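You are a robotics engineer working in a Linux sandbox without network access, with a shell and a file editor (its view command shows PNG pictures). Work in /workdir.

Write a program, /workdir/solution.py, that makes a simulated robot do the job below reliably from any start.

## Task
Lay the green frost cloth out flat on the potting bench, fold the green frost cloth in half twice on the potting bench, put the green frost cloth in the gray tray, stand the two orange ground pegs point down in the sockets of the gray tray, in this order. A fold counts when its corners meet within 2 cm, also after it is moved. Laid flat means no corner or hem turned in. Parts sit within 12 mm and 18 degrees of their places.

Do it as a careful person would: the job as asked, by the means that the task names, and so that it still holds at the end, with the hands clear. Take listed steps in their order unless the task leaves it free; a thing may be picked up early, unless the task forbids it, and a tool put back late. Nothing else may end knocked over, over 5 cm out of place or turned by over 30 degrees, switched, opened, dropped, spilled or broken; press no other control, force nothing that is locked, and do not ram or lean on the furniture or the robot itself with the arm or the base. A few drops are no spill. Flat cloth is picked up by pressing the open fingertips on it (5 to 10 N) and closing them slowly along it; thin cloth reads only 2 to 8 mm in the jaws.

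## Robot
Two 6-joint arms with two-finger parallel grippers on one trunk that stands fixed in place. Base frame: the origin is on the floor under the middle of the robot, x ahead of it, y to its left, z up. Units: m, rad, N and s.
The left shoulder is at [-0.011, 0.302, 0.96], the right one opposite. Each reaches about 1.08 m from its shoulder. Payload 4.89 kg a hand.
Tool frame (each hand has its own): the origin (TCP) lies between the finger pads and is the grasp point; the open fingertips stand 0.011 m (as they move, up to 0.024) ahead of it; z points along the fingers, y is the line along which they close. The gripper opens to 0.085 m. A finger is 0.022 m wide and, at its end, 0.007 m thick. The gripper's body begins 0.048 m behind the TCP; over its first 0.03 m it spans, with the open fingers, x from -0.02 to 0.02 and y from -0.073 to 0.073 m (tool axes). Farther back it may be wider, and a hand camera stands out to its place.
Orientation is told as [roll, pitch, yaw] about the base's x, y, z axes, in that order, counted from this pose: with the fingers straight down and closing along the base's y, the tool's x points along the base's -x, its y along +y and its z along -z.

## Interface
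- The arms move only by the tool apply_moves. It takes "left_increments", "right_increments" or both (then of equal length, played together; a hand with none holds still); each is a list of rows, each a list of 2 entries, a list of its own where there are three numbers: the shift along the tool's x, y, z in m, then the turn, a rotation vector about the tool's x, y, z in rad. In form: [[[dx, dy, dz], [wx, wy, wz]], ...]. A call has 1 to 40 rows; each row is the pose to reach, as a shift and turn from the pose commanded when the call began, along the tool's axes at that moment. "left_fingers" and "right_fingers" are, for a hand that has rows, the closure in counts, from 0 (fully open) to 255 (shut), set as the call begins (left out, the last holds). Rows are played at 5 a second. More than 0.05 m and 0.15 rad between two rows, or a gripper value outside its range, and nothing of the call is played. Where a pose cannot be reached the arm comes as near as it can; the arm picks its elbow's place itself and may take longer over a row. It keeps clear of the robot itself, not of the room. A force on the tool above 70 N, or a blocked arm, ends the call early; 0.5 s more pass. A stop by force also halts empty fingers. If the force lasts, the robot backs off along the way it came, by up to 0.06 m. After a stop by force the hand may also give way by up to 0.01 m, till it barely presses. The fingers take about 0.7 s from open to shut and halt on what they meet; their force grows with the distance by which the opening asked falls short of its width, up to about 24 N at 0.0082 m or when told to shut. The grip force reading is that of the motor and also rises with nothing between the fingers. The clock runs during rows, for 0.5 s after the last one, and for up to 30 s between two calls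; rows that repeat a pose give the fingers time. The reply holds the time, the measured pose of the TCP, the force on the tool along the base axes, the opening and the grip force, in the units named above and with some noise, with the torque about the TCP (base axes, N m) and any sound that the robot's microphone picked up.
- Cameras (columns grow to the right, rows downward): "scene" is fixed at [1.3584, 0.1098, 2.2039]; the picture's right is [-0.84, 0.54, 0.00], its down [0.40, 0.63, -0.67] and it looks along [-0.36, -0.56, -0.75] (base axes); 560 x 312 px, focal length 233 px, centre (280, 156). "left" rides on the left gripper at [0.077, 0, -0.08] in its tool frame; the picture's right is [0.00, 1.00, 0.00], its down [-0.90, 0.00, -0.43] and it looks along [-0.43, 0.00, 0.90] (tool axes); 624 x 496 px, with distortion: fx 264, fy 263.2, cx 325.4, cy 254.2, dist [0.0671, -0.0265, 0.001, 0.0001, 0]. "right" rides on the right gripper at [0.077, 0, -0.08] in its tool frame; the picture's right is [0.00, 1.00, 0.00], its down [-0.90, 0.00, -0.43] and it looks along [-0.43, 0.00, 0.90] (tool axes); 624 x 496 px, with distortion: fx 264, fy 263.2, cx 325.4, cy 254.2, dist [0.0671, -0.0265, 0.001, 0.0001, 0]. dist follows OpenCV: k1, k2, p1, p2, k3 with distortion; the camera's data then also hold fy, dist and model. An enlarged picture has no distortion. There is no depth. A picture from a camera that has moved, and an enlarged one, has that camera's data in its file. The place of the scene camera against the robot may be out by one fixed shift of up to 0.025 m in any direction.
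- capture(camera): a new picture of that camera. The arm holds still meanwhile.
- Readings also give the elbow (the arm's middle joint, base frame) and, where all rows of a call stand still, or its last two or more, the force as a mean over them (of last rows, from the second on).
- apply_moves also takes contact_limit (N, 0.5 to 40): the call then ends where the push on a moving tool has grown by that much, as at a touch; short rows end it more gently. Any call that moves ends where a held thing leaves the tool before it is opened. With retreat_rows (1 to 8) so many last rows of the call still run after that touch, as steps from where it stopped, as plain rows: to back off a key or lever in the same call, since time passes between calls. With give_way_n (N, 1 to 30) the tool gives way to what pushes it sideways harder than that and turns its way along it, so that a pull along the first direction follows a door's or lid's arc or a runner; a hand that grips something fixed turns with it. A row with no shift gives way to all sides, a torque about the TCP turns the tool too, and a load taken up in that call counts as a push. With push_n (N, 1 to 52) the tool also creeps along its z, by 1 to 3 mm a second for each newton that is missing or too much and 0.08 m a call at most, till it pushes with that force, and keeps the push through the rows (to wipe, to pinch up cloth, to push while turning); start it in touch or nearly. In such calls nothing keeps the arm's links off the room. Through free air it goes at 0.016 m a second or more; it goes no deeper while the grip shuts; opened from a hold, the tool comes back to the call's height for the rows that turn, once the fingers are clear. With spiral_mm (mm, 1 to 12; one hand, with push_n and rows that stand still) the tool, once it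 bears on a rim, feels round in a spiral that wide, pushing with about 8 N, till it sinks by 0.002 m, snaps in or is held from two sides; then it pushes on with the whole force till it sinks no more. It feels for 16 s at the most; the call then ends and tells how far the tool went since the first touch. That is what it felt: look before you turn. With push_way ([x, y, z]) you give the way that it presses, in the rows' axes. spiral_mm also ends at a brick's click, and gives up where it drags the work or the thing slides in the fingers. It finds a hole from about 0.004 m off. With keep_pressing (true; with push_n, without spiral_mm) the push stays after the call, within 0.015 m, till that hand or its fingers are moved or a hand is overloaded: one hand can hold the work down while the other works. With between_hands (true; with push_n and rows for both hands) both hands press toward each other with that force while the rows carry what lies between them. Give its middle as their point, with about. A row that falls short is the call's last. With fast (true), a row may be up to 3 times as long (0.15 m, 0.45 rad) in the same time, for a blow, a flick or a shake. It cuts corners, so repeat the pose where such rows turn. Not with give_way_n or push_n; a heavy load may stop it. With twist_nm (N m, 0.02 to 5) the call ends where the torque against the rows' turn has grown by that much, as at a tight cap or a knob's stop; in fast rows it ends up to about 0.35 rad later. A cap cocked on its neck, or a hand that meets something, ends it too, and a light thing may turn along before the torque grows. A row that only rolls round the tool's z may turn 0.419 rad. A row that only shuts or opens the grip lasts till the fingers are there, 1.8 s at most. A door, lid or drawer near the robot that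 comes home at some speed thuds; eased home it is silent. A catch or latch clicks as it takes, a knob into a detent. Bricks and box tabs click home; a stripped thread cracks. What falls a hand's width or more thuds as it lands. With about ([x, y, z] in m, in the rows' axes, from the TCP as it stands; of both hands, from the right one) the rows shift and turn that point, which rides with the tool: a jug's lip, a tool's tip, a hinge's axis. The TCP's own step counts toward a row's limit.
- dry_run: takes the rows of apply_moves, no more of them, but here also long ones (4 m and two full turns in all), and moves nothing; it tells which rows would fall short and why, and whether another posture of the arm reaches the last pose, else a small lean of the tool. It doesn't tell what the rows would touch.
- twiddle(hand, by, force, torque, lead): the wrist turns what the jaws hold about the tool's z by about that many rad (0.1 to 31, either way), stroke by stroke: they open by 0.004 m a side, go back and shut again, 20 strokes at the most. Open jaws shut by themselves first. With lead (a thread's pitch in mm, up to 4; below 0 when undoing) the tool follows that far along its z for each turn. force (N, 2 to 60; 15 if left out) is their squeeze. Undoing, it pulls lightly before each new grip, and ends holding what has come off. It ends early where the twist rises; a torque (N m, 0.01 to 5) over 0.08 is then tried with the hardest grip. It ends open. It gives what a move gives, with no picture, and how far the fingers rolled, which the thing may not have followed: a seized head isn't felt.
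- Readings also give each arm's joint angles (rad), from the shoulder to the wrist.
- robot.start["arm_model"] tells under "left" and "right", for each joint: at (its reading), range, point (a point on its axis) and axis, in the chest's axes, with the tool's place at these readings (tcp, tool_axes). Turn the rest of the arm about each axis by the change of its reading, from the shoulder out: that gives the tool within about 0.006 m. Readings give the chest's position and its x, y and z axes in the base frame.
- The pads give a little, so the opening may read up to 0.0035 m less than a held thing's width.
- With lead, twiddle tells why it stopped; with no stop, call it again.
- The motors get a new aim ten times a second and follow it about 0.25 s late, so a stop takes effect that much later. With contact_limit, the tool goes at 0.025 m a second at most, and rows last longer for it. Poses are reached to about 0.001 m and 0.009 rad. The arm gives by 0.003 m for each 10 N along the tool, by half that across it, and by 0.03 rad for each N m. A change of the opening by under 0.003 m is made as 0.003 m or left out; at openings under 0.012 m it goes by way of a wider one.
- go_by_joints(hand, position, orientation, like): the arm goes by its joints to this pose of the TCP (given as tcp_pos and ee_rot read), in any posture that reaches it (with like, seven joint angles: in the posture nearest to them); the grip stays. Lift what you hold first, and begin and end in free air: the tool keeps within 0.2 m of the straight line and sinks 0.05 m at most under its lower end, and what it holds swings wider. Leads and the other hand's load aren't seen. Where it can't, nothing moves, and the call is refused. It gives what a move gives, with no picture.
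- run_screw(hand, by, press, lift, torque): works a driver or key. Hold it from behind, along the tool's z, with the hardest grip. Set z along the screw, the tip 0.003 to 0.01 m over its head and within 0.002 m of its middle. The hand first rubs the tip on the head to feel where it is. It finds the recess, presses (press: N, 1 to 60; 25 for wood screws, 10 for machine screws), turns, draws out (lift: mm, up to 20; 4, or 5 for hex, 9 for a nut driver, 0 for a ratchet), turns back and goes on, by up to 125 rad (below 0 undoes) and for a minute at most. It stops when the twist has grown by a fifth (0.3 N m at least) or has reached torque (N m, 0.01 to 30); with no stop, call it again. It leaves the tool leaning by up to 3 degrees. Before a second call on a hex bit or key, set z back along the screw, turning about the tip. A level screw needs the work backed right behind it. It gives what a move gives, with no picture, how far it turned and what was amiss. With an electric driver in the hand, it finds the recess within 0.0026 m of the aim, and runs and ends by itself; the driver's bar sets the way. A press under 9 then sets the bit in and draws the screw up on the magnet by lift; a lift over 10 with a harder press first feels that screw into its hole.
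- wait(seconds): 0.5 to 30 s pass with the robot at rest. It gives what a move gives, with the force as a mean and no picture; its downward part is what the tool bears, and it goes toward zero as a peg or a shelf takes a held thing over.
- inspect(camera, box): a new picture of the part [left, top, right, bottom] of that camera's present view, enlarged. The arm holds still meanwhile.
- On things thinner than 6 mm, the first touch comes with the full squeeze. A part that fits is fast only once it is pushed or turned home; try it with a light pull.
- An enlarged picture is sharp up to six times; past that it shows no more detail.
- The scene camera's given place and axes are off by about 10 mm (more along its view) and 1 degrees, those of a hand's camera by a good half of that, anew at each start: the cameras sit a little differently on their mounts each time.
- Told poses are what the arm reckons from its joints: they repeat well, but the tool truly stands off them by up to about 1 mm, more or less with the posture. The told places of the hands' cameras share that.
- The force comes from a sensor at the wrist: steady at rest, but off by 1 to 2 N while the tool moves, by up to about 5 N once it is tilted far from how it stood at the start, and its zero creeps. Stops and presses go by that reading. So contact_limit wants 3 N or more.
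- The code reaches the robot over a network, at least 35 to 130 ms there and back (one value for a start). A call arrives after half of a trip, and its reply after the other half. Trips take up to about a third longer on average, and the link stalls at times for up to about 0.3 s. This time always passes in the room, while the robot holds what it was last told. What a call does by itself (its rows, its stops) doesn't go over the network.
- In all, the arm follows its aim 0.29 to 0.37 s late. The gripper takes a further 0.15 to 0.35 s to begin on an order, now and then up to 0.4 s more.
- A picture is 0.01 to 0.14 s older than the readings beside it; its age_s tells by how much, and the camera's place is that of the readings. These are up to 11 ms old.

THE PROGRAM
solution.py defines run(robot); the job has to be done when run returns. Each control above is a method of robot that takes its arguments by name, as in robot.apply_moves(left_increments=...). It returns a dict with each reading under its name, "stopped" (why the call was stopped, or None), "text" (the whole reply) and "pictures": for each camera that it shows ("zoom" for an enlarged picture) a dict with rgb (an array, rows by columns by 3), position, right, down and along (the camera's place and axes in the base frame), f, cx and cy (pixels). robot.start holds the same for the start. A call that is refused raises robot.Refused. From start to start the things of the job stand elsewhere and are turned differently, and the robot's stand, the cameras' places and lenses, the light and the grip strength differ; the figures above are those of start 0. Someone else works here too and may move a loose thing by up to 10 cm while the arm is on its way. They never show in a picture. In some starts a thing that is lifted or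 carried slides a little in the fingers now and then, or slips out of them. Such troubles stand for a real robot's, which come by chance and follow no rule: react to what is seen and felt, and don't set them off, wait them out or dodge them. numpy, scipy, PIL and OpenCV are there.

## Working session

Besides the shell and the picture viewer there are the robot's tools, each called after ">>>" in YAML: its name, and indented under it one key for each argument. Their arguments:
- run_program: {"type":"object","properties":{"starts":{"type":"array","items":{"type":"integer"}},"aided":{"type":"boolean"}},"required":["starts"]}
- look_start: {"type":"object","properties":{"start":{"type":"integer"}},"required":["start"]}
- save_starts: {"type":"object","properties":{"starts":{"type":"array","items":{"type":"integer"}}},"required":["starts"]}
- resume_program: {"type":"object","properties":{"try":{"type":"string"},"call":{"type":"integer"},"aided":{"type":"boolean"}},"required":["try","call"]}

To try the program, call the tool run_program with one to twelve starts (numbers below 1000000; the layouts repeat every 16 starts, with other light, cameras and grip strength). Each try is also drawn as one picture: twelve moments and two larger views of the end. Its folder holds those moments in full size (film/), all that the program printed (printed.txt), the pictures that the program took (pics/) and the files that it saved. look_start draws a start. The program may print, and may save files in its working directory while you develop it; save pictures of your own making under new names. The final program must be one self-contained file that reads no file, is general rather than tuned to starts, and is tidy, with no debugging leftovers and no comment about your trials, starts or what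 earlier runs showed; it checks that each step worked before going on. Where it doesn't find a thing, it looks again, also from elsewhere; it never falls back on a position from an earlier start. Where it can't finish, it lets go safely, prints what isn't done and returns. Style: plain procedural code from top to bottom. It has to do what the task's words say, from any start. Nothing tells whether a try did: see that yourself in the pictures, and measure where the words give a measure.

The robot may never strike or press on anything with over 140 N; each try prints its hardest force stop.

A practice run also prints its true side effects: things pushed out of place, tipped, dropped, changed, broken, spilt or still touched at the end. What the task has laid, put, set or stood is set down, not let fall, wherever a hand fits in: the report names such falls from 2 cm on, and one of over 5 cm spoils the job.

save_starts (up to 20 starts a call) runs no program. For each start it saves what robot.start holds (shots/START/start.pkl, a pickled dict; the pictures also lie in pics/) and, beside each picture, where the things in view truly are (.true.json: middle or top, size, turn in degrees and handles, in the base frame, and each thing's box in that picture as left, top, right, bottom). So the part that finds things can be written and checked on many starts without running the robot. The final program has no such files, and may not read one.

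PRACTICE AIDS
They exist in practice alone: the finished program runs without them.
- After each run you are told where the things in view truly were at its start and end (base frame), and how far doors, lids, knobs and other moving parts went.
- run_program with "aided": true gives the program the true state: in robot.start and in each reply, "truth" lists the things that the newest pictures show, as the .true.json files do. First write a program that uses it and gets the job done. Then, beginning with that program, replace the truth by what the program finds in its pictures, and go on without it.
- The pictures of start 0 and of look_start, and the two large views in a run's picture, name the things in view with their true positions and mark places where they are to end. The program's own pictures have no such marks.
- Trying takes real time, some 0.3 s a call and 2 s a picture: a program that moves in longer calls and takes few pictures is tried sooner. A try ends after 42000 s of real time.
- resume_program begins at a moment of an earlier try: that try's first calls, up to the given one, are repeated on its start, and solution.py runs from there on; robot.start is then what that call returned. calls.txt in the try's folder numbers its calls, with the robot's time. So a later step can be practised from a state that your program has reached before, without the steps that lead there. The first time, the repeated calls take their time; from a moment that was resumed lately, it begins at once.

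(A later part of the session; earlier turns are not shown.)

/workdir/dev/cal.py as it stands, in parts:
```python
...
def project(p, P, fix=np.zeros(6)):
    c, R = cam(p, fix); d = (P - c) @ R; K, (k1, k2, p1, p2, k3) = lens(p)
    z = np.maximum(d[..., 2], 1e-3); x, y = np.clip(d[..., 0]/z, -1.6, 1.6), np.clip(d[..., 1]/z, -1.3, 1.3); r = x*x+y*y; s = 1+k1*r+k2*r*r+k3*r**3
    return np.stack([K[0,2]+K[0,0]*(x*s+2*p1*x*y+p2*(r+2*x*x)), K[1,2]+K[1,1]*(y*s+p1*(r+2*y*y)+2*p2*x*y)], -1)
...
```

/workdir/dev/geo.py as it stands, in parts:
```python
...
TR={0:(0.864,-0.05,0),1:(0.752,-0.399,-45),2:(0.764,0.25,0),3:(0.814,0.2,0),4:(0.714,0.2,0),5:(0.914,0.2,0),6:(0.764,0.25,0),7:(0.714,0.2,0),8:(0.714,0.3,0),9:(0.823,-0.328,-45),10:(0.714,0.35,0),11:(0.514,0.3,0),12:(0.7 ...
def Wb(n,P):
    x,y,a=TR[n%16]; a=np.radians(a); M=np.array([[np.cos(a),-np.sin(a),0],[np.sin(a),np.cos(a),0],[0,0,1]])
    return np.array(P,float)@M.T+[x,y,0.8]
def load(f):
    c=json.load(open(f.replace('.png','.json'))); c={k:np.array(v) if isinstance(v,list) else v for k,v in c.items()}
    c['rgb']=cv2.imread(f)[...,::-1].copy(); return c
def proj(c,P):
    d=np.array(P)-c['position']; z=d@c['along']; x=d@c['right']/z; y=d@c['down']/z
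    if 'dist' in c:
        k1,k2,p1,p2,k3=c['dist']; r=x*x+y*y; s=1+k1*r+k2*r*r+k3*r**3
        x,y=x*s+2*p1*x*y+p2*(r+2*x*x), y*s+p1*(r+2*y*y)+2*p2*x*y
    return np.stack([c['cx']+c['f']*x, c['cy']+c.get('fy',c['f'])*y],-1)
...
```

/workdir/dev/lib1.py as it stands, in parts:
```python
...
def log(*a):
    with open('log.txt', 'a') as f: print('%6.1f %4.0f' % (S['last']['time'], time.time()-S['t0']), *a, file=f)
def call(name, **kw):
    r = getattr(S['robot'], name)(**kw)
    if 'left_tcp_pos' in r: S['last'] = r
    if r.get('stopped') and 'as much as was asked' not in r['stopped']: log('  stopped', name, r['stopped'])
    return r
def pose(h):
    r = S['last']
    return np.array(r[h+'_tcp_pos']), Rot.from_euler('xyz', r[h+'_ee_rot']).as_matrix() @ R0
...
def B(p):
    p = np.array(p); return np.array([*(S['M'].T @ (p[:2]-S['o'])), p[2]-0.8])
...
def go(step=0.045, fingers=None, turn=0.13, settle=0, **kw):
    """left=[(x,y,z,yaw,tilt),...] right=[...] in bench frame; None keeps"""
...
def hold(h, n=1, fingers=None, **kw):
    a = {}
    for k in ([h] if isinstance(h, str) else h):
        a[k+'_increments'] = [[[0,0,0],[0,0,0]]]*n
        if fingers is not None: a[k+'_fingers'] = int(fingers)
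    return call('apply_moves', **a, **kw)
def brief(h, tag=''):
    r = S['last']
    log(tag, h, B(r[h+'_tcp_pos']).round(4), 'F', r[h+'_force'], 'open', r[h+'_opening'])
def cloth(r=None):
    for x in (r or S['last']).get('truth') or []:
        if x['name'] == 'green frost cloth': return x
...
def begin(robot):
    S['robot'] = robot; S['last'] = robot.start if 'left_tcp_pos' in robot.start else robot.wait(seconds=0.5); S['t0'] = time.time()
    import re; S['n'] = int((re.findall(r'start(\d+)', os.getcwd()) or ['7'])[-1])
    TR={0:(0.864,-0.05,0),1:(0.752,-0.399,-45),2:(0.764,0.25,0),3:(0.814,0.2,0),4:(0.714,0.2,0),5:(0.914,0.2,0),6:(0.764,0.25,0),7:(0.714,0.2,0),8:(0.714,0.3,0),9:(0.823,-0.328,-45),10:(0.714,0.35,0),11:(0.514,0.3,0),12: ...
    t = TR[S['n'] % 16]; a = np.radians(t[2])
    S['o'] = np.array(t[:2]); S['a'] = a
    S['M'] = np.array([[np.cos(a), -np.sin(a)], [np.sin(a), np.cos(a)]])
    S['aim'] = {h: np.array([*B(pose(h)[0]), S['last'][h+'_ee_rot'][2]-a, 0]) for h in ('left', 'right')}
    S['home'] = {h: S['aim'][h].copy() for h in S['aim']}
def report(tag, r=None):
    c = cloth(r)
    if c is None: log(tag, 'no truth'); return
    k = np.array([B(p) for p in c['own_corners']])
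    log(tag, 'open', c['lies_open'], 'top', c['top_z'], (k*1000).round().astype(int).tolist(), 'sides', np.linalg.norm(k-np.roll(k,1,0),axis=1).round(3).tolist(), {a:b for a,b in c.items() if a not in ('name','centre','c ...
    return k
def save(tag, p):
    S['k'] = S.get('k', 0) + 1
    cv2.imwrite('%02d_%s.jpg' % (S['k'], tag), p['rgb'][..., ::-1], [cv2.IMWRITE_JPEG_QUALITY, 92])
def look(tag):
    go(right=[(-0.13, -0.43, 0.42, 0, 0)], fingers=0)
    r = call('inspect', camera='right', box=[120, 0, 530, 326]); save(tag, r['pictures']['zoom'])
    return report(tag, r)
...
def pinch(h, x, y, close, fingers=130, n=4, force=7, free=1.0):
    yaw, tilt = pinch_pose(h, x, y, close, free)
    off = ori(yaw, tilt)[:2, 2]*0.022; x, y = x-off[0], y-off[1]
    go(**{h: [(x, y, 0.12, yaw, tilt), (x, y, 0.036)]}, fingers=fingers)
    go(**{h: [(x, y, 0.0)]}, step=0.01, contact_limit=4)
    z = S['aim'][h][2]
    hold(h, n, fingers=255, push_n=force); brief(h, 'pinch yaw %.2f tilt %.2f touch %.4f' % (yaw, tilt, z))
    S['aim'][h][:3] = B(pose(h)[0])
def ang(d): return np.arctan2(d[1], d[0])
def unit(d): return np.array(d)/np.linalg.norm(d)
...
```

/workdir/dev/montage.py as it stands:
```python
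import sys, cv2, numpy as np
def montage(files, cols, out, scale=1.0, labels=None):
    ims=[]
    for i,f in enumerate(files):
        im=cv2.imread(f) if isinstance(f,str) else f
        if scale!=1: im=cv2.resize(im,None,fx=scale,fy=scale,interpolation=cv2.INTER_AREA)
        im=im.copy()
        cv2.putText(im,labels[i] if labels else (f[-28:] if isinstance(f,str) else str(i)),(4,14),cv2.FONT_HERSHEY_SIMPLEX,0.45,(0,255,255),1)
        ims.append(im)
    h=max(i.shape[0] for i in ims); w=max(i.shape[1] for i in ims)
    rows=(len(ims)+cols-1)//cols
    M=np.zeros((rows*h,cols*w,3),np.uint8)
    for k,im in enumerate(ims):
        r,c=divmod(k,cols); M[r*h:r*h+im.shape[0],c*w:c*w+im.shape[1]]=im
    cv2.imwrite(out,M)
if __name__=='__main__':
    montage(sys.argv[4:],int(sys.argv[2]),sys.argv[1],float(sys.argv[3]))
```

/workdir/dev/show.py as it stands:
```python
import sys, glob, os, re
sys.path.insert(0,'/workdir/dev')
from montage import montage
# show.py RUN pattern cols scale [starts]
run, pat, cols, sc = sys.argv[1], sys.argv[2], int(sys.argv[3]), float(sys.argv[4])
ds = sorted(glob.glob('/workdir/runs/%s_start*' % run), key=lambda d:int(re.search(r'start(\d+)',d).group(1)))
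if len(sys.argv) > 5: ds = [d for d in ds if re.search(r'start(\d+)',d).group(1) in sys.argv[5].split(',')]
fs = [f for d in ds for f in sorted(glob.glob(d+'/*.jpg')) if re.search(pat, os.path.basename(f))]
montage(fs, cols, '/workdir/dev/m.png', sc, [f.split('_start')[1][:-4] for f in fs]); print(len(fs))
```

View /workdir/dev/m.png

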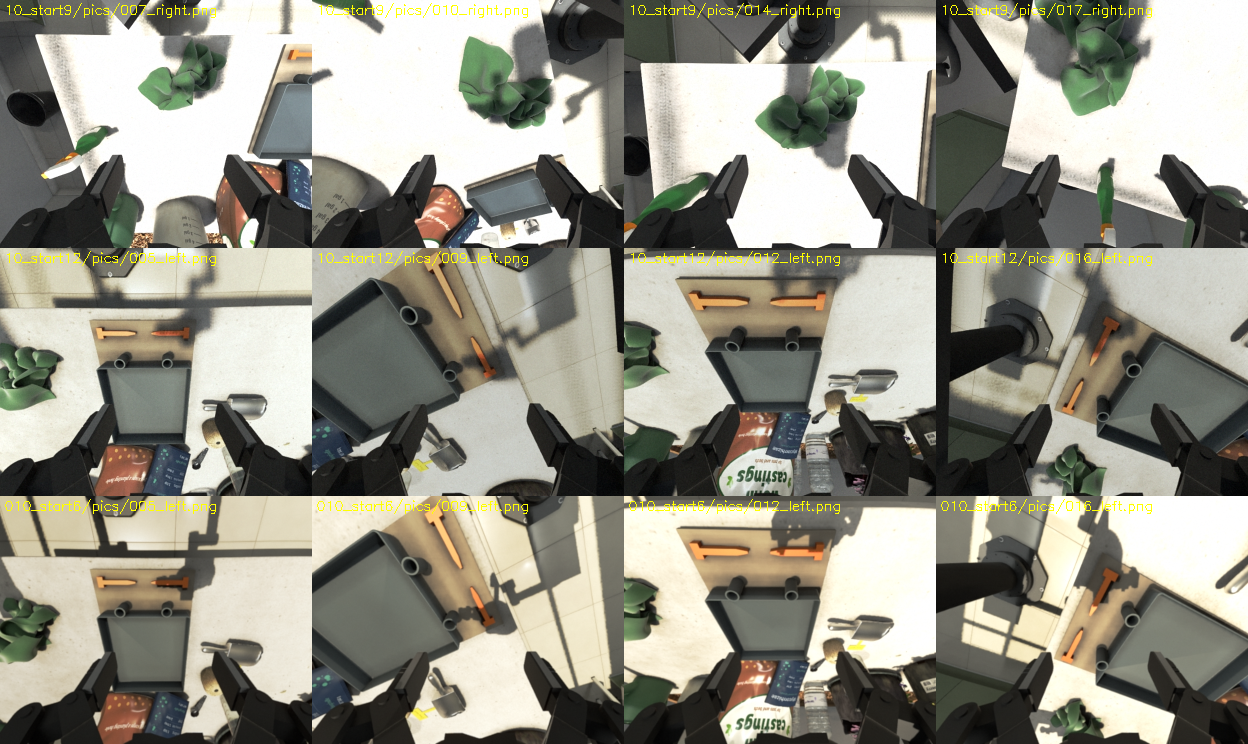

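```bash
cd /workdir; cat > dev/t1.py <<'E'
import sys,glob; sys.path.insert(0,'dev')
from cal import *
from montage import montage
n=2; x=np.load(f'runs/010_start{n}/fix_left.npy')
ps=[load(f) for f in sorted(glob.glob(f'runs/010_start{n}/pics/*_left.png'))][2:]
ims=[]
for z,sel in((0.063,(0,1,3)),):
  for i in sel:
    p=ps[i]; px=0.0006
    X,Y=np.meshgrid(np.arange(-0.27,0.16,px),np.arange(-0.15,0.15,px),indexing='ij')
    uv=project(p,Wb(n,np.dstack([X,Y,np.full_like(X,z)])),x).astype(np.float32)
    im=cv2.remap(p['rgb'][...,::-1].copy(),uv,None,cv2.INTER_CUBIC); im=np.clip(im*1.6,0,255).astype(np.uint8)
    for gx in np.arange(-0.26,0.16,0.02):
        for gy in np.arange(-0.14,0.15,0.02): cv2.circle(im,(int(round((gy+0.15)/px)),int(round((gx+0.27)/px))),1,(0,255,255) if abs(gx)>1e-6 and abs(gy)>1e-6 else (0,0,255),-1)
    ims.append(im)
montage(ims,3,'dev/m.png')
E
python3 dev/t1.py
```

```text
(no output)
```

View /workdir/dev/m.png

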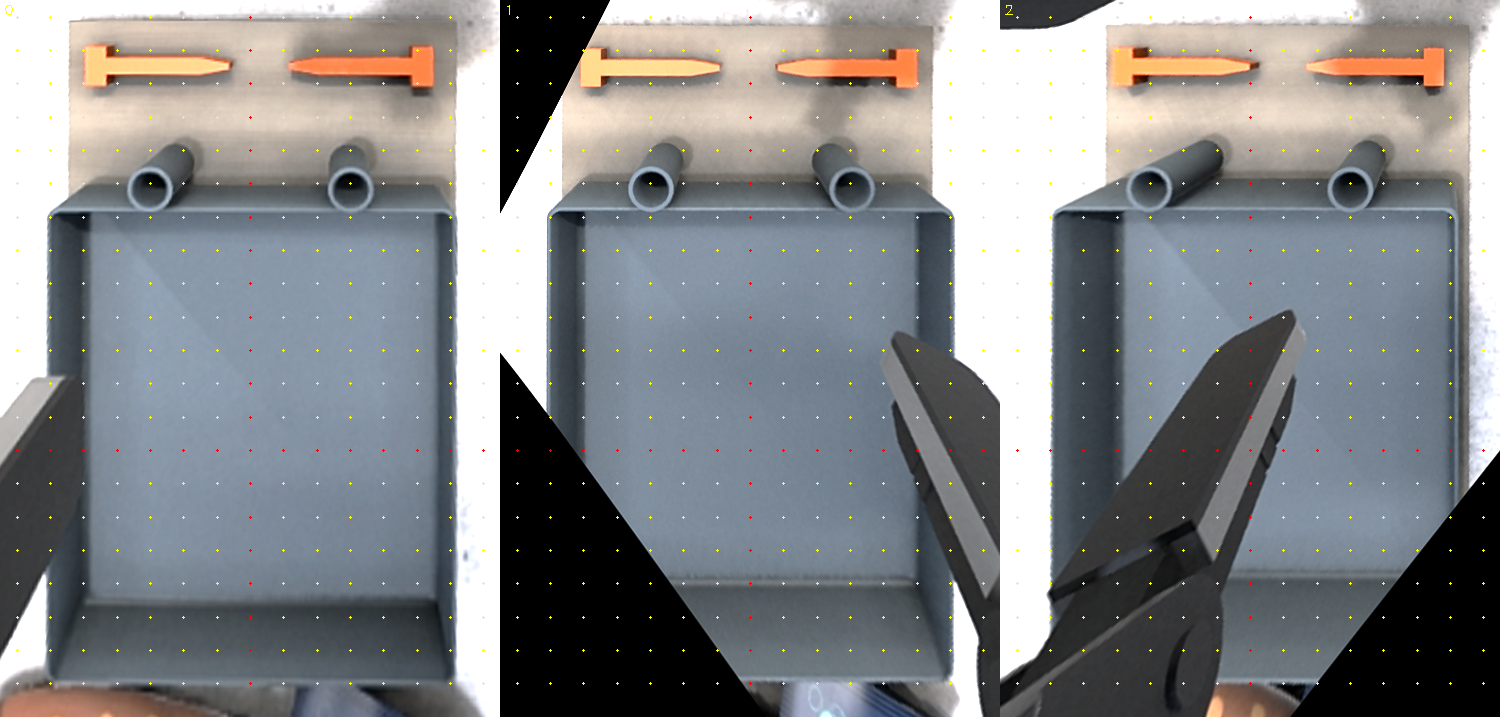

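```bash
cd /workdir
cat > dev/e10.py <<'E'
def tip(tag):
    r = call('inspect', camera='right', box=[255, 265, 395, 376]); save(tag, r['pictures']['zoom']); return r
def run(robot):
    begin(robot)
    k = look('s'); d = unit([0.48, 0.87])
    for inner, fing in ((0.036, 130), (0.024, 130), (0.014, 130), (0.024, 170), (0.014, 190), (0.008, 130)):
        half = 0.0853*(1-fing/255)/2
        g = k[0][:2] + (inner-half)*d
        pinch('right', g[0], g[1], ang(d), fingers=fing)
        go(right=[(g[0]+0.02*d[0], g[1]+0.02*d[1], 0.06)], settle=1); brief('right', 'up %.3f %d' % (inner, fing))
        r = tip('up%d_%d' % (inner*1000, fing)); log('   corner-tcp', (B(cloth(r)['own_corners'][0]) - B(pose('right')[0])).round(3))
        go(right=[(g[0]+half*d[0], g[1]+half*d[1], 0.032)]); hold('right', 2, fingers=100)
        go(right=[(None, None, 0.06)], settle=1)
        k = report('  down', tip('down'))
E
cat dev/lib1.py dev/e10.py > solution.py
```

```text
(no output)
```

>>> resume_program:
  try: "007_start7"
  call: 43
  aided: true

```text
start 7: the program ran to its end; ended at 162 s after 56 calls; force stops 0; side effects: none; picture: runs/011_start7/film.png
truly, at the start (base frame, m): green frost cloth middle [0.577, -0.203, 0.823], its own corners [[0.554, -0.091, 0.801], [0.471, -0.19, 0.806], [0.66, -0.313, 0.801], [0.695, -0.164, 0.801]], 23% lying open; gray tray top [0.714, 0.2, 0.817], turned -90.0 degrees; orange ground peg middle [0.487, 0.268, 0.82], turned 180.0 degrees; orange ground peg middle [0.487, 0.132, 0.82], turned 0.0 degrees; frost kit board middle [0.662, 0.2, 0.806], turned -90.0 degrees; gray tray middle [0.701, 0.2, 0.838], turned -90.0 degrees; small spray bottle middle [0.77, -0.585, 0.912], turned 110.0 degrees
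truly, at the end (base frame, m): green frost cloth middle [0.638, -0.192, 0.804], its own corners [[0.469, -0.417, 0.801], [0.489, -0.073, 0.812], [0.802, -0.178, 0.802], [0.902, -0.282, 0.809]], 75% lying open; potting bench top [0.96, 0.36, 0.8], turned -90.0 degrees; gray tray top [0.714, 0.2, 0.817], turned -90.0 degrees; orange ground peg middle [0.487, 0.268, 0.82], turned 180.0 degrees; orange ground peg middle [0.487, 0.132, 0.82], turned 0.0 degrees; small spray bottle middle [0.77, -0.585, 0.912], turned 110.0 degrees; frost kit board middle [0.662, 0.2, 0.806], turned -90.0 degrees; gray tray middle [0.701, 0.2, 0.838], turned -90.0 degrees; potting scoop middle [0.705, 0.497, 0.821], turned -79.0 degrees
```

```bash
cd /workdir; cut -c1-110 runs/011_start7/log.txt; python3 dev/show.py 011 'up|down' 6 0.42 7
```

```text
  94.1    1 s open 0.68 top 0.823 [[-226, -573, 1], [-240, -223, 13], [108, -354, 2], [214, -454, 9]] sides [0
 104.7   32 pinch yaw -0.50 tilt -0.00 touch 0.0239 right [-0.2181 -0.5599  0.0258] F [0.2, 0.2, 1.9] open 0.0
 105.6   34   stopped apply_moves stopped in row 2 (right hand): the held thing left the tool; the commanded p
 105.6   34 up 0.036 130 right [-0.2088 -0.5431  0.0578] F [-0.6, -0.7, -0.2] open 0.0
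 105.6   35    corner-tcp [-0.022 -0.039 -0.057]
 109.6   39   down open 0.7 top 0.826 [[-231, -582, 1], [-227, -226, 3], [104, -357, 2], [204, -461, 9]] sides
 114.9   51 pinch yaw -0.50 tilt -0.00 touch 0.0243 right [-0.2287 -0.5791  0.0256] F [-0.6, 1.2, 10.8] open 0
 116.0   55 up 0.024 130 right [-0.221  -0.562   0.0571] F [0.0, -0.4, -0.3] open 0.0011
 116.0   56    corner-tcp [ 0.001 -0.001 -0.024]
 119.8   67   down open 0.71 top 0.831 [[-234, -564, 1], [-219, -239, 3], [96, -366, 2], [196, -471, 9]] sides
 125.1   80 pinch yaw -0.50 tilt -0.00 touch 0.0242 right [-0.2369 -0.5699  0.0256] F [0.1, -0.6, 0.8] open 0.
 126.2   82 up 0.014 130 right [-0.2279 -0.5527  0.0573] F [-0.2, -0.4, -0.3] open 0.0
 126.2   83    corner-tcp [-0.012 -0.029 -0.056]
 130.4   90   down open 0.72 top 0.832 [[-236, -594, 1], [-220, -243, 6], [96, -366, 2], [196, -471, 9]] sides
 135.8  102 pinch yaw -0.50 tilt -0.00 touch 0.0256 right [-0.2309 -0.5848  0.0258] F [0.6, 1.4, 6.9] open 0.0
 136.6  105   stopped apply_moves stopped in row 2 (right hand): the held thing left the tool; the commanded p
 136.6  105 up 0.024 170 right [-0.2218 -0.5685  0.0576] F [-0.9, -0.5, -0.8] open 0.0
 136.6  105    corner-tcp [-0.014 -0.032 -0.052]
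 140.7  112   down open 0.73 top 0.833 [[-236, -600, 6], [-218, -248, 8], [96, -367, 2], [196, -471, 9]] sides
 146.2  124 pinch yaw -0.50 tilt -0.00 touch 0.0257 right [-0.2343 -0.5973  0.026 ] F [0.8, -1.5, 1.3] open 0.
 147.4  126 up 0.014 190 right [-0.2254 -0.5795  0.058 ] F [0.1, -0.6, -0.1] open 0.0
 147.4  127    corner-tcp [-0.013 -0.023 -0.057]
 151.4  133   down open 0.73 top 0.833 [[-238, -603, 1], [-218, -248, 8], [96, -367, 2], [196, -471, 9]] sides
 157.0  144 pinch yaw -0.50 tilt -0.00 touch 0.0239 right [-0.2443 -0.614   0.0259] F [-0.3, -0.7, 1.9] open 0
 158.2  146 up 0.008 130 right [-0.2347 -0.5972  0.0579] F [-0.1, -1.0, -0.1] open 0.0
 158.2  147    corner-tcp [-0.01  -0.02  -0.057]
 162.2  152   down open 0.75 top 0.834 [[-245, -617, 1], [-225, -273, 12], [88, -378, 2], [188, -482, 9]] side
12
```

View /workdir/dev/m.png

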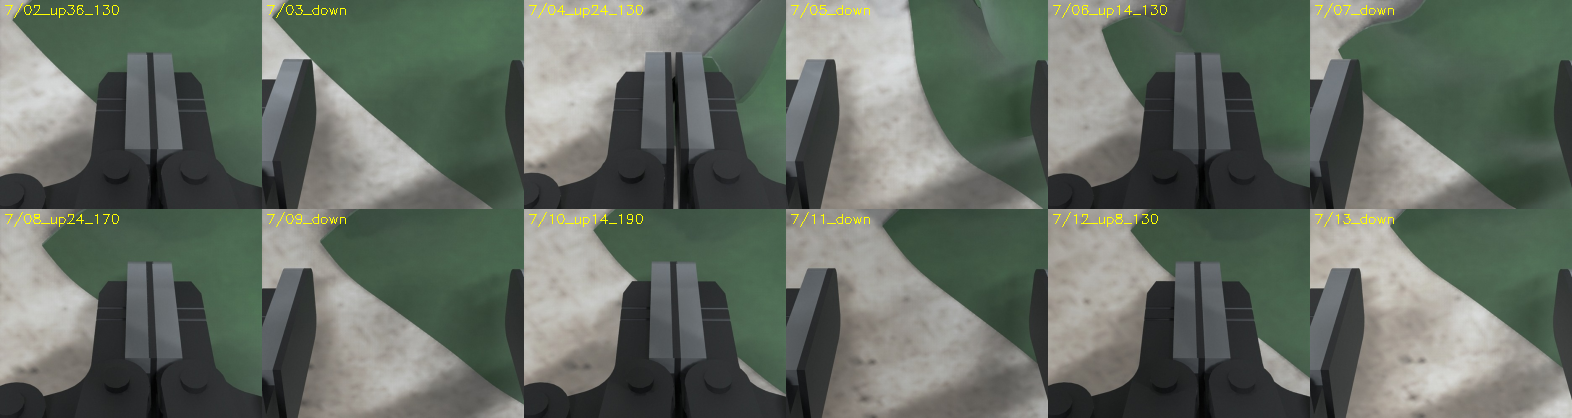

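```bash
cd /workdir
cat > dev/core.py <<'E'
from types import SimpleNamespace

import cv2
import numpy as np
from scipy.ndimage import gaussian_filter1d, maximum_filter1d
from scipy.optimize import least_squares
from scipy.spatial.transform import Rotation

HANDS = ("left", "right")
DOWN = np.diag([-1.0, 1.0, -1.0])
SHORT, LONG = 0.35, 0.45
EDGE = -0.264
TIP = 0.024
S = SimpleNamespace()


class Unfinished(Exception):
    """A step could not be done."""


# ---------------------------------------------------------------- geometry

def unit(v):
    return np.asarray(v, float) / np.linalg.norm(v)


def heading(v):
    return np.arctan2(v[1], v[0])


def along(angle):
    return np.array([np.cos(angle), np.sin(angle)])


def wrap(angle):
    return (angle + np.pi) % (2 * np.pi) - np.pi


def cross(a, b):
    return a[..., 0] * b[..., 1] - a[..., 1] * b[..., 0]


def to_bench(point):
    return S.axes.T @ (np.asarray(point) - S.origin)


def set_frame(origin, yaw):
    """Work in the frame with this origin and yaw from now on."""
    S.origin, S.axes = np.array(origin, float), Rotation.from_euler("z", yaw).as_matrix()
    S.shoulder = {h: to_bench(np.add(S.robot.start["chest position"], S.robot.start["arm_model"][h]["point"][0]))
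                  for h in HANDS}
    S.aim = {}
    for hand in HANDS:
        place, axes = tool(hand)
        S.aim[hand] = np.array([*place, heading(axes[:, 1]) - np.pi / 2, 0.0, 0.0])
        S.aim[hand][3] = wrap(S.aim[hand][3])


def tool(hand):
    axes = Rotation.from_euler("xyz", S.now[hand + "_ee_rot"]).as_matrix() @ DOWN
    return to_bench(S.now[hand + "_tcp_pos"]), S.axes.T @ axes


def attitude(yaw=0.0, tilt=0.0, roll=0.0):
    return Rotation.from_euler("xyz", [roll, -tilt, yaw]).as_matrix() @ DOWN


def arm_span(hand, place, axes):
    """How far upper arm and forearm must stretch for a tool pose, and the arm's bearing."""
    wrist = place - 0.242 * axes[:, 2] - S.shoulder[hand]
    offset = -0.134 if hand == "left" else 0.134
    bearing = heading(wrist) - np.arcsin(np.clip(offset / np.hypot(*wrist[:2]), -1, 1))
    side = np.array([*along(bearing + np.pi / 2), 0])
    return np.linalg.norm(wrist - offset * side - 0.1 * unit(np.cross(axes[:, 2], side))), bearing


def bearing_to(hand, spot):
    return arm_span(hand, np.array([*spot[:2], 0.0]), DOWN)[1]


def reaching(hand, pose):
    """The tool's axes for a pose, leaning outward as far as the arm's length demands."""
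    side = np.array([*along(bearing_to(hand, pose) + np.pi / 2), 0])
    best = None
    for lean in np.arange(0, 1.6, 0.02):
        axes = Rotation.from_rotvec(-lean * side).as_matrix() @ attitude(*pose[3:])
        span = arm_span(hand, pose[:3], axes)[0]
        if best is None or span < best[0]:
            best = span, axes
        if span < 0.805:
            break
    return best[1]


# ------------------------------------------------------------------ motion

def act(name, **args):
    reply = getattr(S.robot, name)(**args)
    if "left_tcp_pos" in reply:
        S.now = reply
    return reply


def move(step=0.045, fingers=None, settle=0, options=None, **ways):
    """Lead hands through poses (x, y, z, yaw, tilt, roll); what is None or left out stays. True if undisturbed."""
    rows = {h: [tool(h)] for h in ways}
    for leg in zip(*ways.values()):
        ends = {h: np.array([old if new is None else new for old, new in zip(S.aim[h], [*pose] + [None] * 6)])
                for h, pose in zip(ways, leg)}
        count = max(max(np.linalg.norm((ends[h] - S.aim[h])[:3]) / step, np.linalg.norm((ends[h] - S.aim[h])[3:]) / 0.13)
                    for h in ways)
        for share in np.linspace(0, 1, int(count) + 2)[1:]:
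            poses = {h: S.aim[h] + share * (ends[h] - S.aim[h]) for h in ways}
            gaps = {h: (poses[h][:3] - rows[h][-1][0],
                        Rotation.from_matrix(rows[h][-1][1].T @ reaching(h, poses[h])).as_rotvec()) for h in ways}
            parts = 1 + int(max(max(np.linalg.norm(shift) / 0.048, np.linalg.norm(turn) / 0.14)
                                for shift, turn in gaps.values()))
            for hand, (shift, turn) in gaps.items():
                for _ in range(parts):
                    place, axes = rows[hand][-1]
                    rows[hand].append((place + shift / parts, axes @ Rotation.from_rotvec(turn / parts).as_matrix()))
        S.aim.update(ends)
    rows = {h: way + way[-1:] * settle for h, way in rows.items()}
    for first in range(0, len(next(iter(rows.values()))) - 1, 39):
        args = dict(options or {})
        for hand, way in rows.items():
            place, axes = tool(hand)
            args[hand + "_increments"] = [[(axes.T @ (p - place)).tolist(),
                                           Rotation.from_matrix(axes.T @ a).as_rotvec().tolist()]
                                          for p, a in way[first + 1:first + 40]]
            if fingers is not None:
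                args[hand + "_fingers"] = fingers
        stopped = act("apply_moves", **args)["stopped"]
        astray = max(np.linalg.norm(tool(h)[0] - way[:first + 40][-1][0]) for h, way in rows.items())
        if stopped or astray > 0.012:
            for hand in ways:
                place, axes = tool(hand)
                S.aim[hand][:3] = place
                S.aim[hand][3] += wrap(heading(axes[:, 1]) - np.pi / 2 - S.aim[hand][3])
            return False
    return True


def grip(hands, fingers, rows=2, **options):
    args = {}
    for hand in hands:
        args[hand + "_increments"] = [[[0, 0, 0], [0, 0, 0]]] * rows
        args[hand + "_fingers"] = fingers
    act("apply_moves", **args, **options)


def counts(opening):
    return int(round(255 * (1 - opening / 0.0853)))


# ------------------------------------------------------------------ seeing

def camera(picture, fix):
    """Place and axes of the camera in the working frame, with its mount's error taken out."""
    axes = S.axes.T @ np.array([picture["right"], picture["down"], picture["along"]]).T
    return to_bench(picture["position"]) + axes @ fix[:3], axes @ Rotation.from_rotvec(fix[3:]).as_matrix()


def project(picture, fix, points):
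    place, axes = camera(picture, fix)
    seen = (points - place) @ axes
    x, y = (np.clip(seen[..., i] / np.maximum(seen[..., 2], 1e-3), -1.5, 1.5) for i in (0, 1))
    k1, k2, p1, p2, k3 = picture.get("dist", np.zeros(5))
    r = x * x + y * y
    radial = 1 + k1 * r + k2 * r ** 2 + k3 * r ** 3
    x, y = x * radial + 2 * p1 * x * y + p2 * (r + 2 * x * x), y * radial + p1 * (r + 2 * y * y) + 2 * p2 * x * y
    return np.stack([picture["cx"] + picture["f"] * x, picture["cy"] + picture.get("fy", picture["f"]) * y], -1)


def top_view(picture, fix, middle, half, height, cell):
    """The picture drawn onto a level square (columns along x, rows along y), and which cells it shows."""
    ticks = np.arange(-half, half, cell)
    x, y = np.meshgrid(middle[0] + ticks, middle[1] + ticks)
    pixels = project(picture, fix, np.dstack([x, y, np.full_like(x, height)])).astype(np.float32)
    rgb = cv2.remap(np.ascontiguousarray(picture["rgb"]), pixels, None, cv2.INTER_CUBIC)
    shown = (pixels > 1).all(-1) & (pixels < np.array(picture["rgb"].shape[1::-1]) - 2).all(-1)
    return SimpleNamespace(rgb=rgb, shown=shown, pixels=pixels, corner=np.array(middle[:2]) - half, cell=cell, x=x, y=y)


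def green_of(view):
    """Cells that show the cloth's colour; the border is put half way between the cloth and its ground."""
    rgb = cv2.GaussianBlur(view.rgb.astype(np.float32), (0, 0), 0.8) / S.white
    red, green, blue = rgb.transpose(2, 0, 1)
    excess = green - (red + blue) / 2
    hue = (excess > 0.14 * (green + 12)) & (green > np.maximum(red, blue) + 0.3 * excess) & view.shown
    mask = cv2.morphologyEx(hue.astype(np.uint8), cv2.MORPH_CLOSE, np.ones((3, 3)))
    return cv2.morphologyEx(mask, cv2.MORPH_OPEN, np.ones((2, 2)), anchor=(0, 0)) & mask


def outline_of(view, mask):
    """The largest patch's border, counterclockwise, a point every millimetre; None without one."""
    borders = cv2.findContours(mask, cv2.RETR_EXTERNAL, cv2.CHAIN_APPROX_NONE)[0]
    border = max(borders, key=cv2.contourArea, default=None)
    if border is None or cv2.contourArea(border) * view.cell ** 2 < 0.0004:
        return None
    line = gaussian_filter1d(border[:, 0] * view.cell + view.corner, 1.0, axis=0, mode="wrap")
    line = line if cross(line, np.roll(line, -1, 0)).sum() > 0 else line[::-1]
    length = np.concatenate([[0], np.cumsum(np.linalg.norm(np.diff(line, axis=0), axis=1))])
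    return np.stack([np.interp(np.arange(0, length[-1], 0.001), length, line[:, i]) for i in (0, 1)], 1)


def straight_run(line):
    """How many millimetres of a line run straight from its start."""
    for length in range(10, min(len(line) // 2, 600), 5):
        if np.abs(cross(line[:length] - line[0], unit(line[length] - line[0]))).max() > 0.0012 + 0.000025 * length:
            break
    return length


def corners_of(line):
    """The outline's points that may be corners of the cloth, with their inward direction and a merit."""
    back, ahead = line - np.roll(line, 16, 0), np.roll(line, -16, 0) - line
    turn = np.arctan2(cross(back, ahead), (back * ahead).sum(1))
    found = []
    for index in np.flatnonzero((turn > 0.9) & (turn == maximum_filter1d(turn, 25, mode="wrap"))):
        onward = np.roll(line, -index, 0)
        sides = onward[4:], onward[::-1][3:]
        a, b = (unit(side[12:20].mean(0) - side[:8].mean(0)) for side in sides)
        angle = np.arctan2(cross(a, b), a @ b)
        if not 0.3 < angle < 2.4:
            continue
        tip = sides[0][:20].mean(0) + a * cross(sides[1][:20].mean(0) - sides[0][:20].mean(0), b) / cross(a, b)
        blunt = np.linalg.norm(line - tip, axis=1).min() * np.tan(angle / 2)
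        runs = [straight_run(side) / 1000 for side in sides]
        merit = -abs(angle - 1.55) / 0.25 - max(0, blunt - 0.0012) / 0.001 + np.log(min(*runs, 0.08) / 0.02)
        found.append(SimpleNamespace(place=tip if blunt < 0.003 and angle > 1.1 else line[index], inward=unit(a + b),
                                     index=index, angle=angle, blunt=blunt, runs=runs, merit=merit))
    return found
E
cat > dev/t2.py <<'E'
import sys,glob,re,json; sys.path.insert(0,'dev')
from core import *
from geo import load,TR
from montage import montage
def frame(n):
    t=TR[n%16]; S.origin=np.array([t[0],t[1],0.8]); S.axes=Rotation.from_euler('z',np.radians(t[2])).as_matrix()
ims=[];rows=[]
for d in sorted(glob.glob('runs/00[456]_start*')+glob.glob('runs/010_start*')):
    n=int(re.search(r'start(\d+)',d).group(1)); frame(n); S.white=np.ones(3,np.float32)
    logs=[l for l in open(d+'/log.txt') if ' open 0.' in l and '[[' in l]
    zs=sorted(glob.glob(d+'/pics/*_zoom.json'))
    if len(logs)!=len(zs): continue
    for l,z in zip(logs,zs):
        p=load(z.replace('.json','.png'))
        if p['position'][2]>1.6: continue
        k=np.array(json.loads(l[l.index('[['):l.index(']]')+2]))/1000
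        v=top_view(p,np.zeros(6),(-0.05,-0.47),0.33,0.002,0.001); m=green_of(v); line=outline_of(v,m)
        if line is None: continue
        im=v.rgb[...,::-1].copy()
        cv2.polylines(im,[((line-v.corner)/v.cell).round().astype(np.int32)],True,(255,0,255),1)
        for c in corners_of(line):
            e=np.linalg.norm(k[:,:2]-c.place,axis=1); true=e.min()<0.016
            rows.append((true,c.merit,c.angle,c.blunt*1000,min(c.runs),k[e.argmin(),2]))
            q=tuple(((c.place-v.corner)/v.cell).astype(int)); cv2.putText(im,'%.1f'%c.merit,q,0,0.8,(0,0,255) if not true else (255,0,0),2)
        for q in k: cv2.circle(im,tuple(((q[:2]-v.corner)/v.cell).astype(int)),6,(0,255,255),2)
        ims.append((d[5:]+l.split()[2],im[30:-30,80:-100]))
R=np.array(rows,float); print(len(ims),len(R))
for lo,hi in((1,9),(0.5,1),(0,0.5),(-1,0),(-2,-1),(-3,-2),(-99,-3)):
    s=R[(R[:,1]>=lo)&(R[:,1]<hi)]; print(lo,hi,len(s),s[:,0].mean().round(2))
s=R[R[:,0]>0]; print('true',np.percentile(s[:,2:5],[10,50,90],axis=0).round(3).tolist()); s=R[R[:,0]==0]; print('false',np.percentile(s[:,2:5],[10,50,90],axis=0).round(3).tolist())
sel=[i for i in ims if i[0].startswith('010')]+[i for i in ims if 'kite' in i[0]][:6]
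montage([i[1] for i in sel],6,'dev/m.png',0.52,[i[0] for i in sel])
E
python3 dev/t2.py
```

```text
104 842
1 9 17 0.76
0.5 1 21 0.76
0 0.5 49 0.47
-1 0 124 0.21
-2 -1 148 0.16
-3 -2 140 0.17
-99 -3 343 0.21
true [[0.845, 0.786, 0.01], [1.43, 1.681, 0.025], [1.776, 4.508, 0.075]]
false [[0.762, 0.37, 0.01], [1.572, 1.65, 0.02], [2.073, 4.256, 0.04]]
```

View /workdir/dev/m.png

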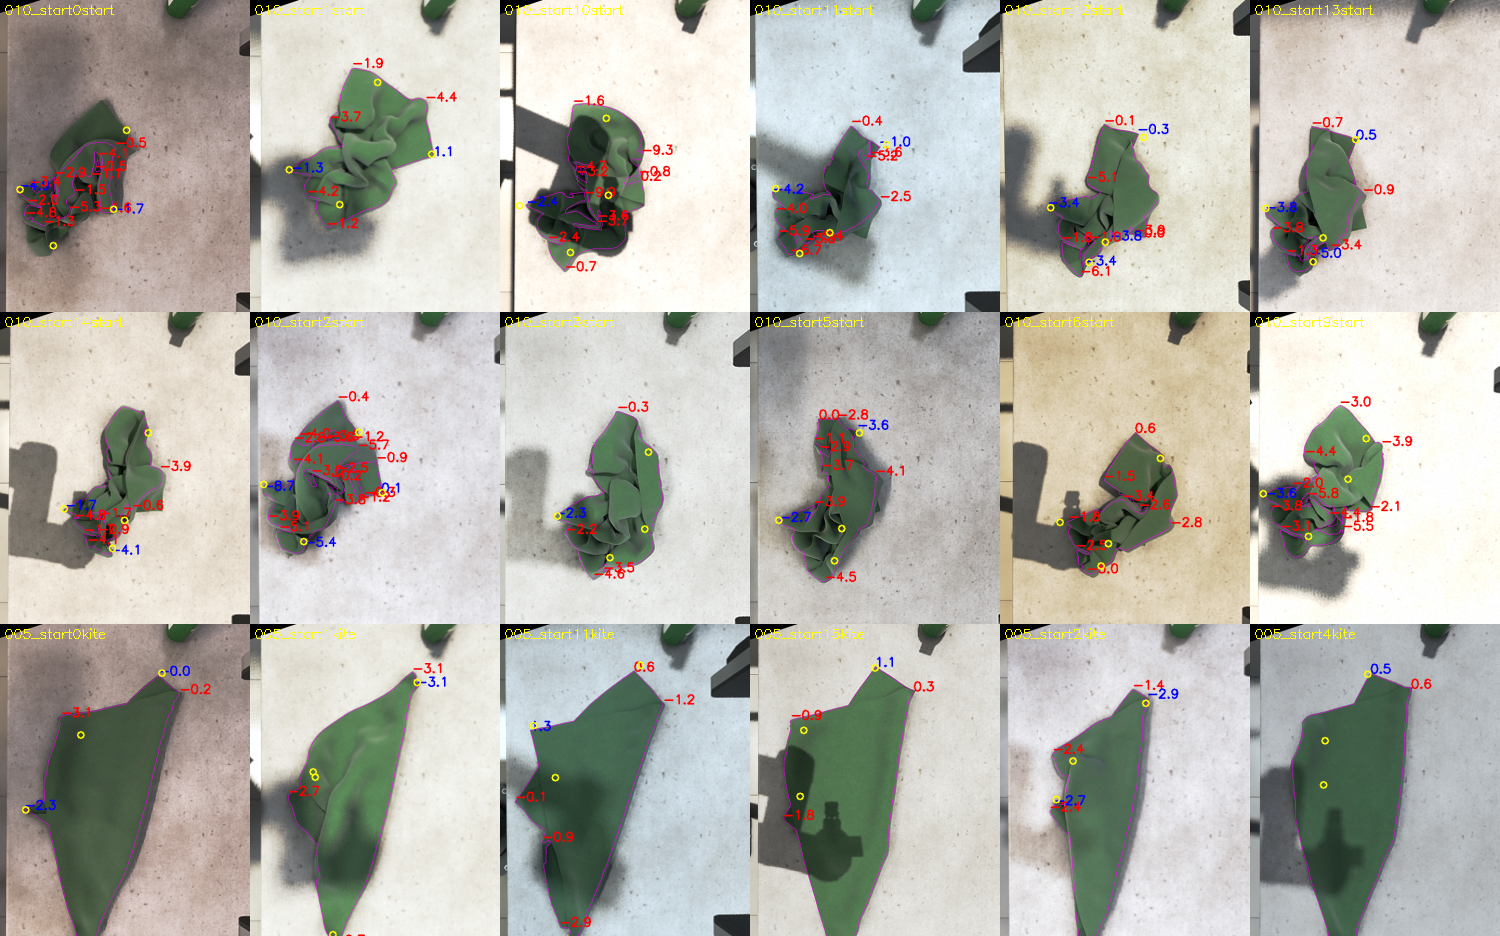

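```bash
cd /workdir; cat > dev/t3.py <<'E'
import sys,glob,re,json; sys.path.insert(0,'dev')
from core import *
from geo import load,TR
from montage import montage
ims=[]
for d in sorted(glob.glob('runs/010_start*')):
    n=int(re.search(r'start(\d+)',d).group(1)); t=TR[n%16]; S.origin=np.array([t[0],t[1],0.8]); S.axes=Rotation.from_euler('z',np.radians(t[2])).as_matrix()
    p=load(glob.glob(d+'/pics/*_zoom.png')[0]); v=top_view(p,np.zeros(6),(-0.1,-0.43),0.2,0.002,0.001)
    rgb=cv2.GaussianBlur(v.rgb.astype(np.float32),(0,0),1.0)+6
    L=np.log(rgb); g=L[...,1]-(L[...,0]+L[...,2])/2; lum=rgb[...,1]
    H=np.histogram2d(np.log(lum).ravel(),g.ravel(),[120,200],[[2,5.7],[-0.3,0.7]])[0]
    im=cv2.applyColorMap((np.log1p(H)*32).clip(0,255).astype(np.uint8)[::-1],cv2.COLORMAP_JET); im[:,60]=255; im[:,90]=(0,0,255)
    ims.append((str(n),im))
montage([i[1] for i in ims],6,'dev/m.png',1.2,[i[0] for i in ims])
E
python3 dev/t3.py
```

```text
(no output)
```

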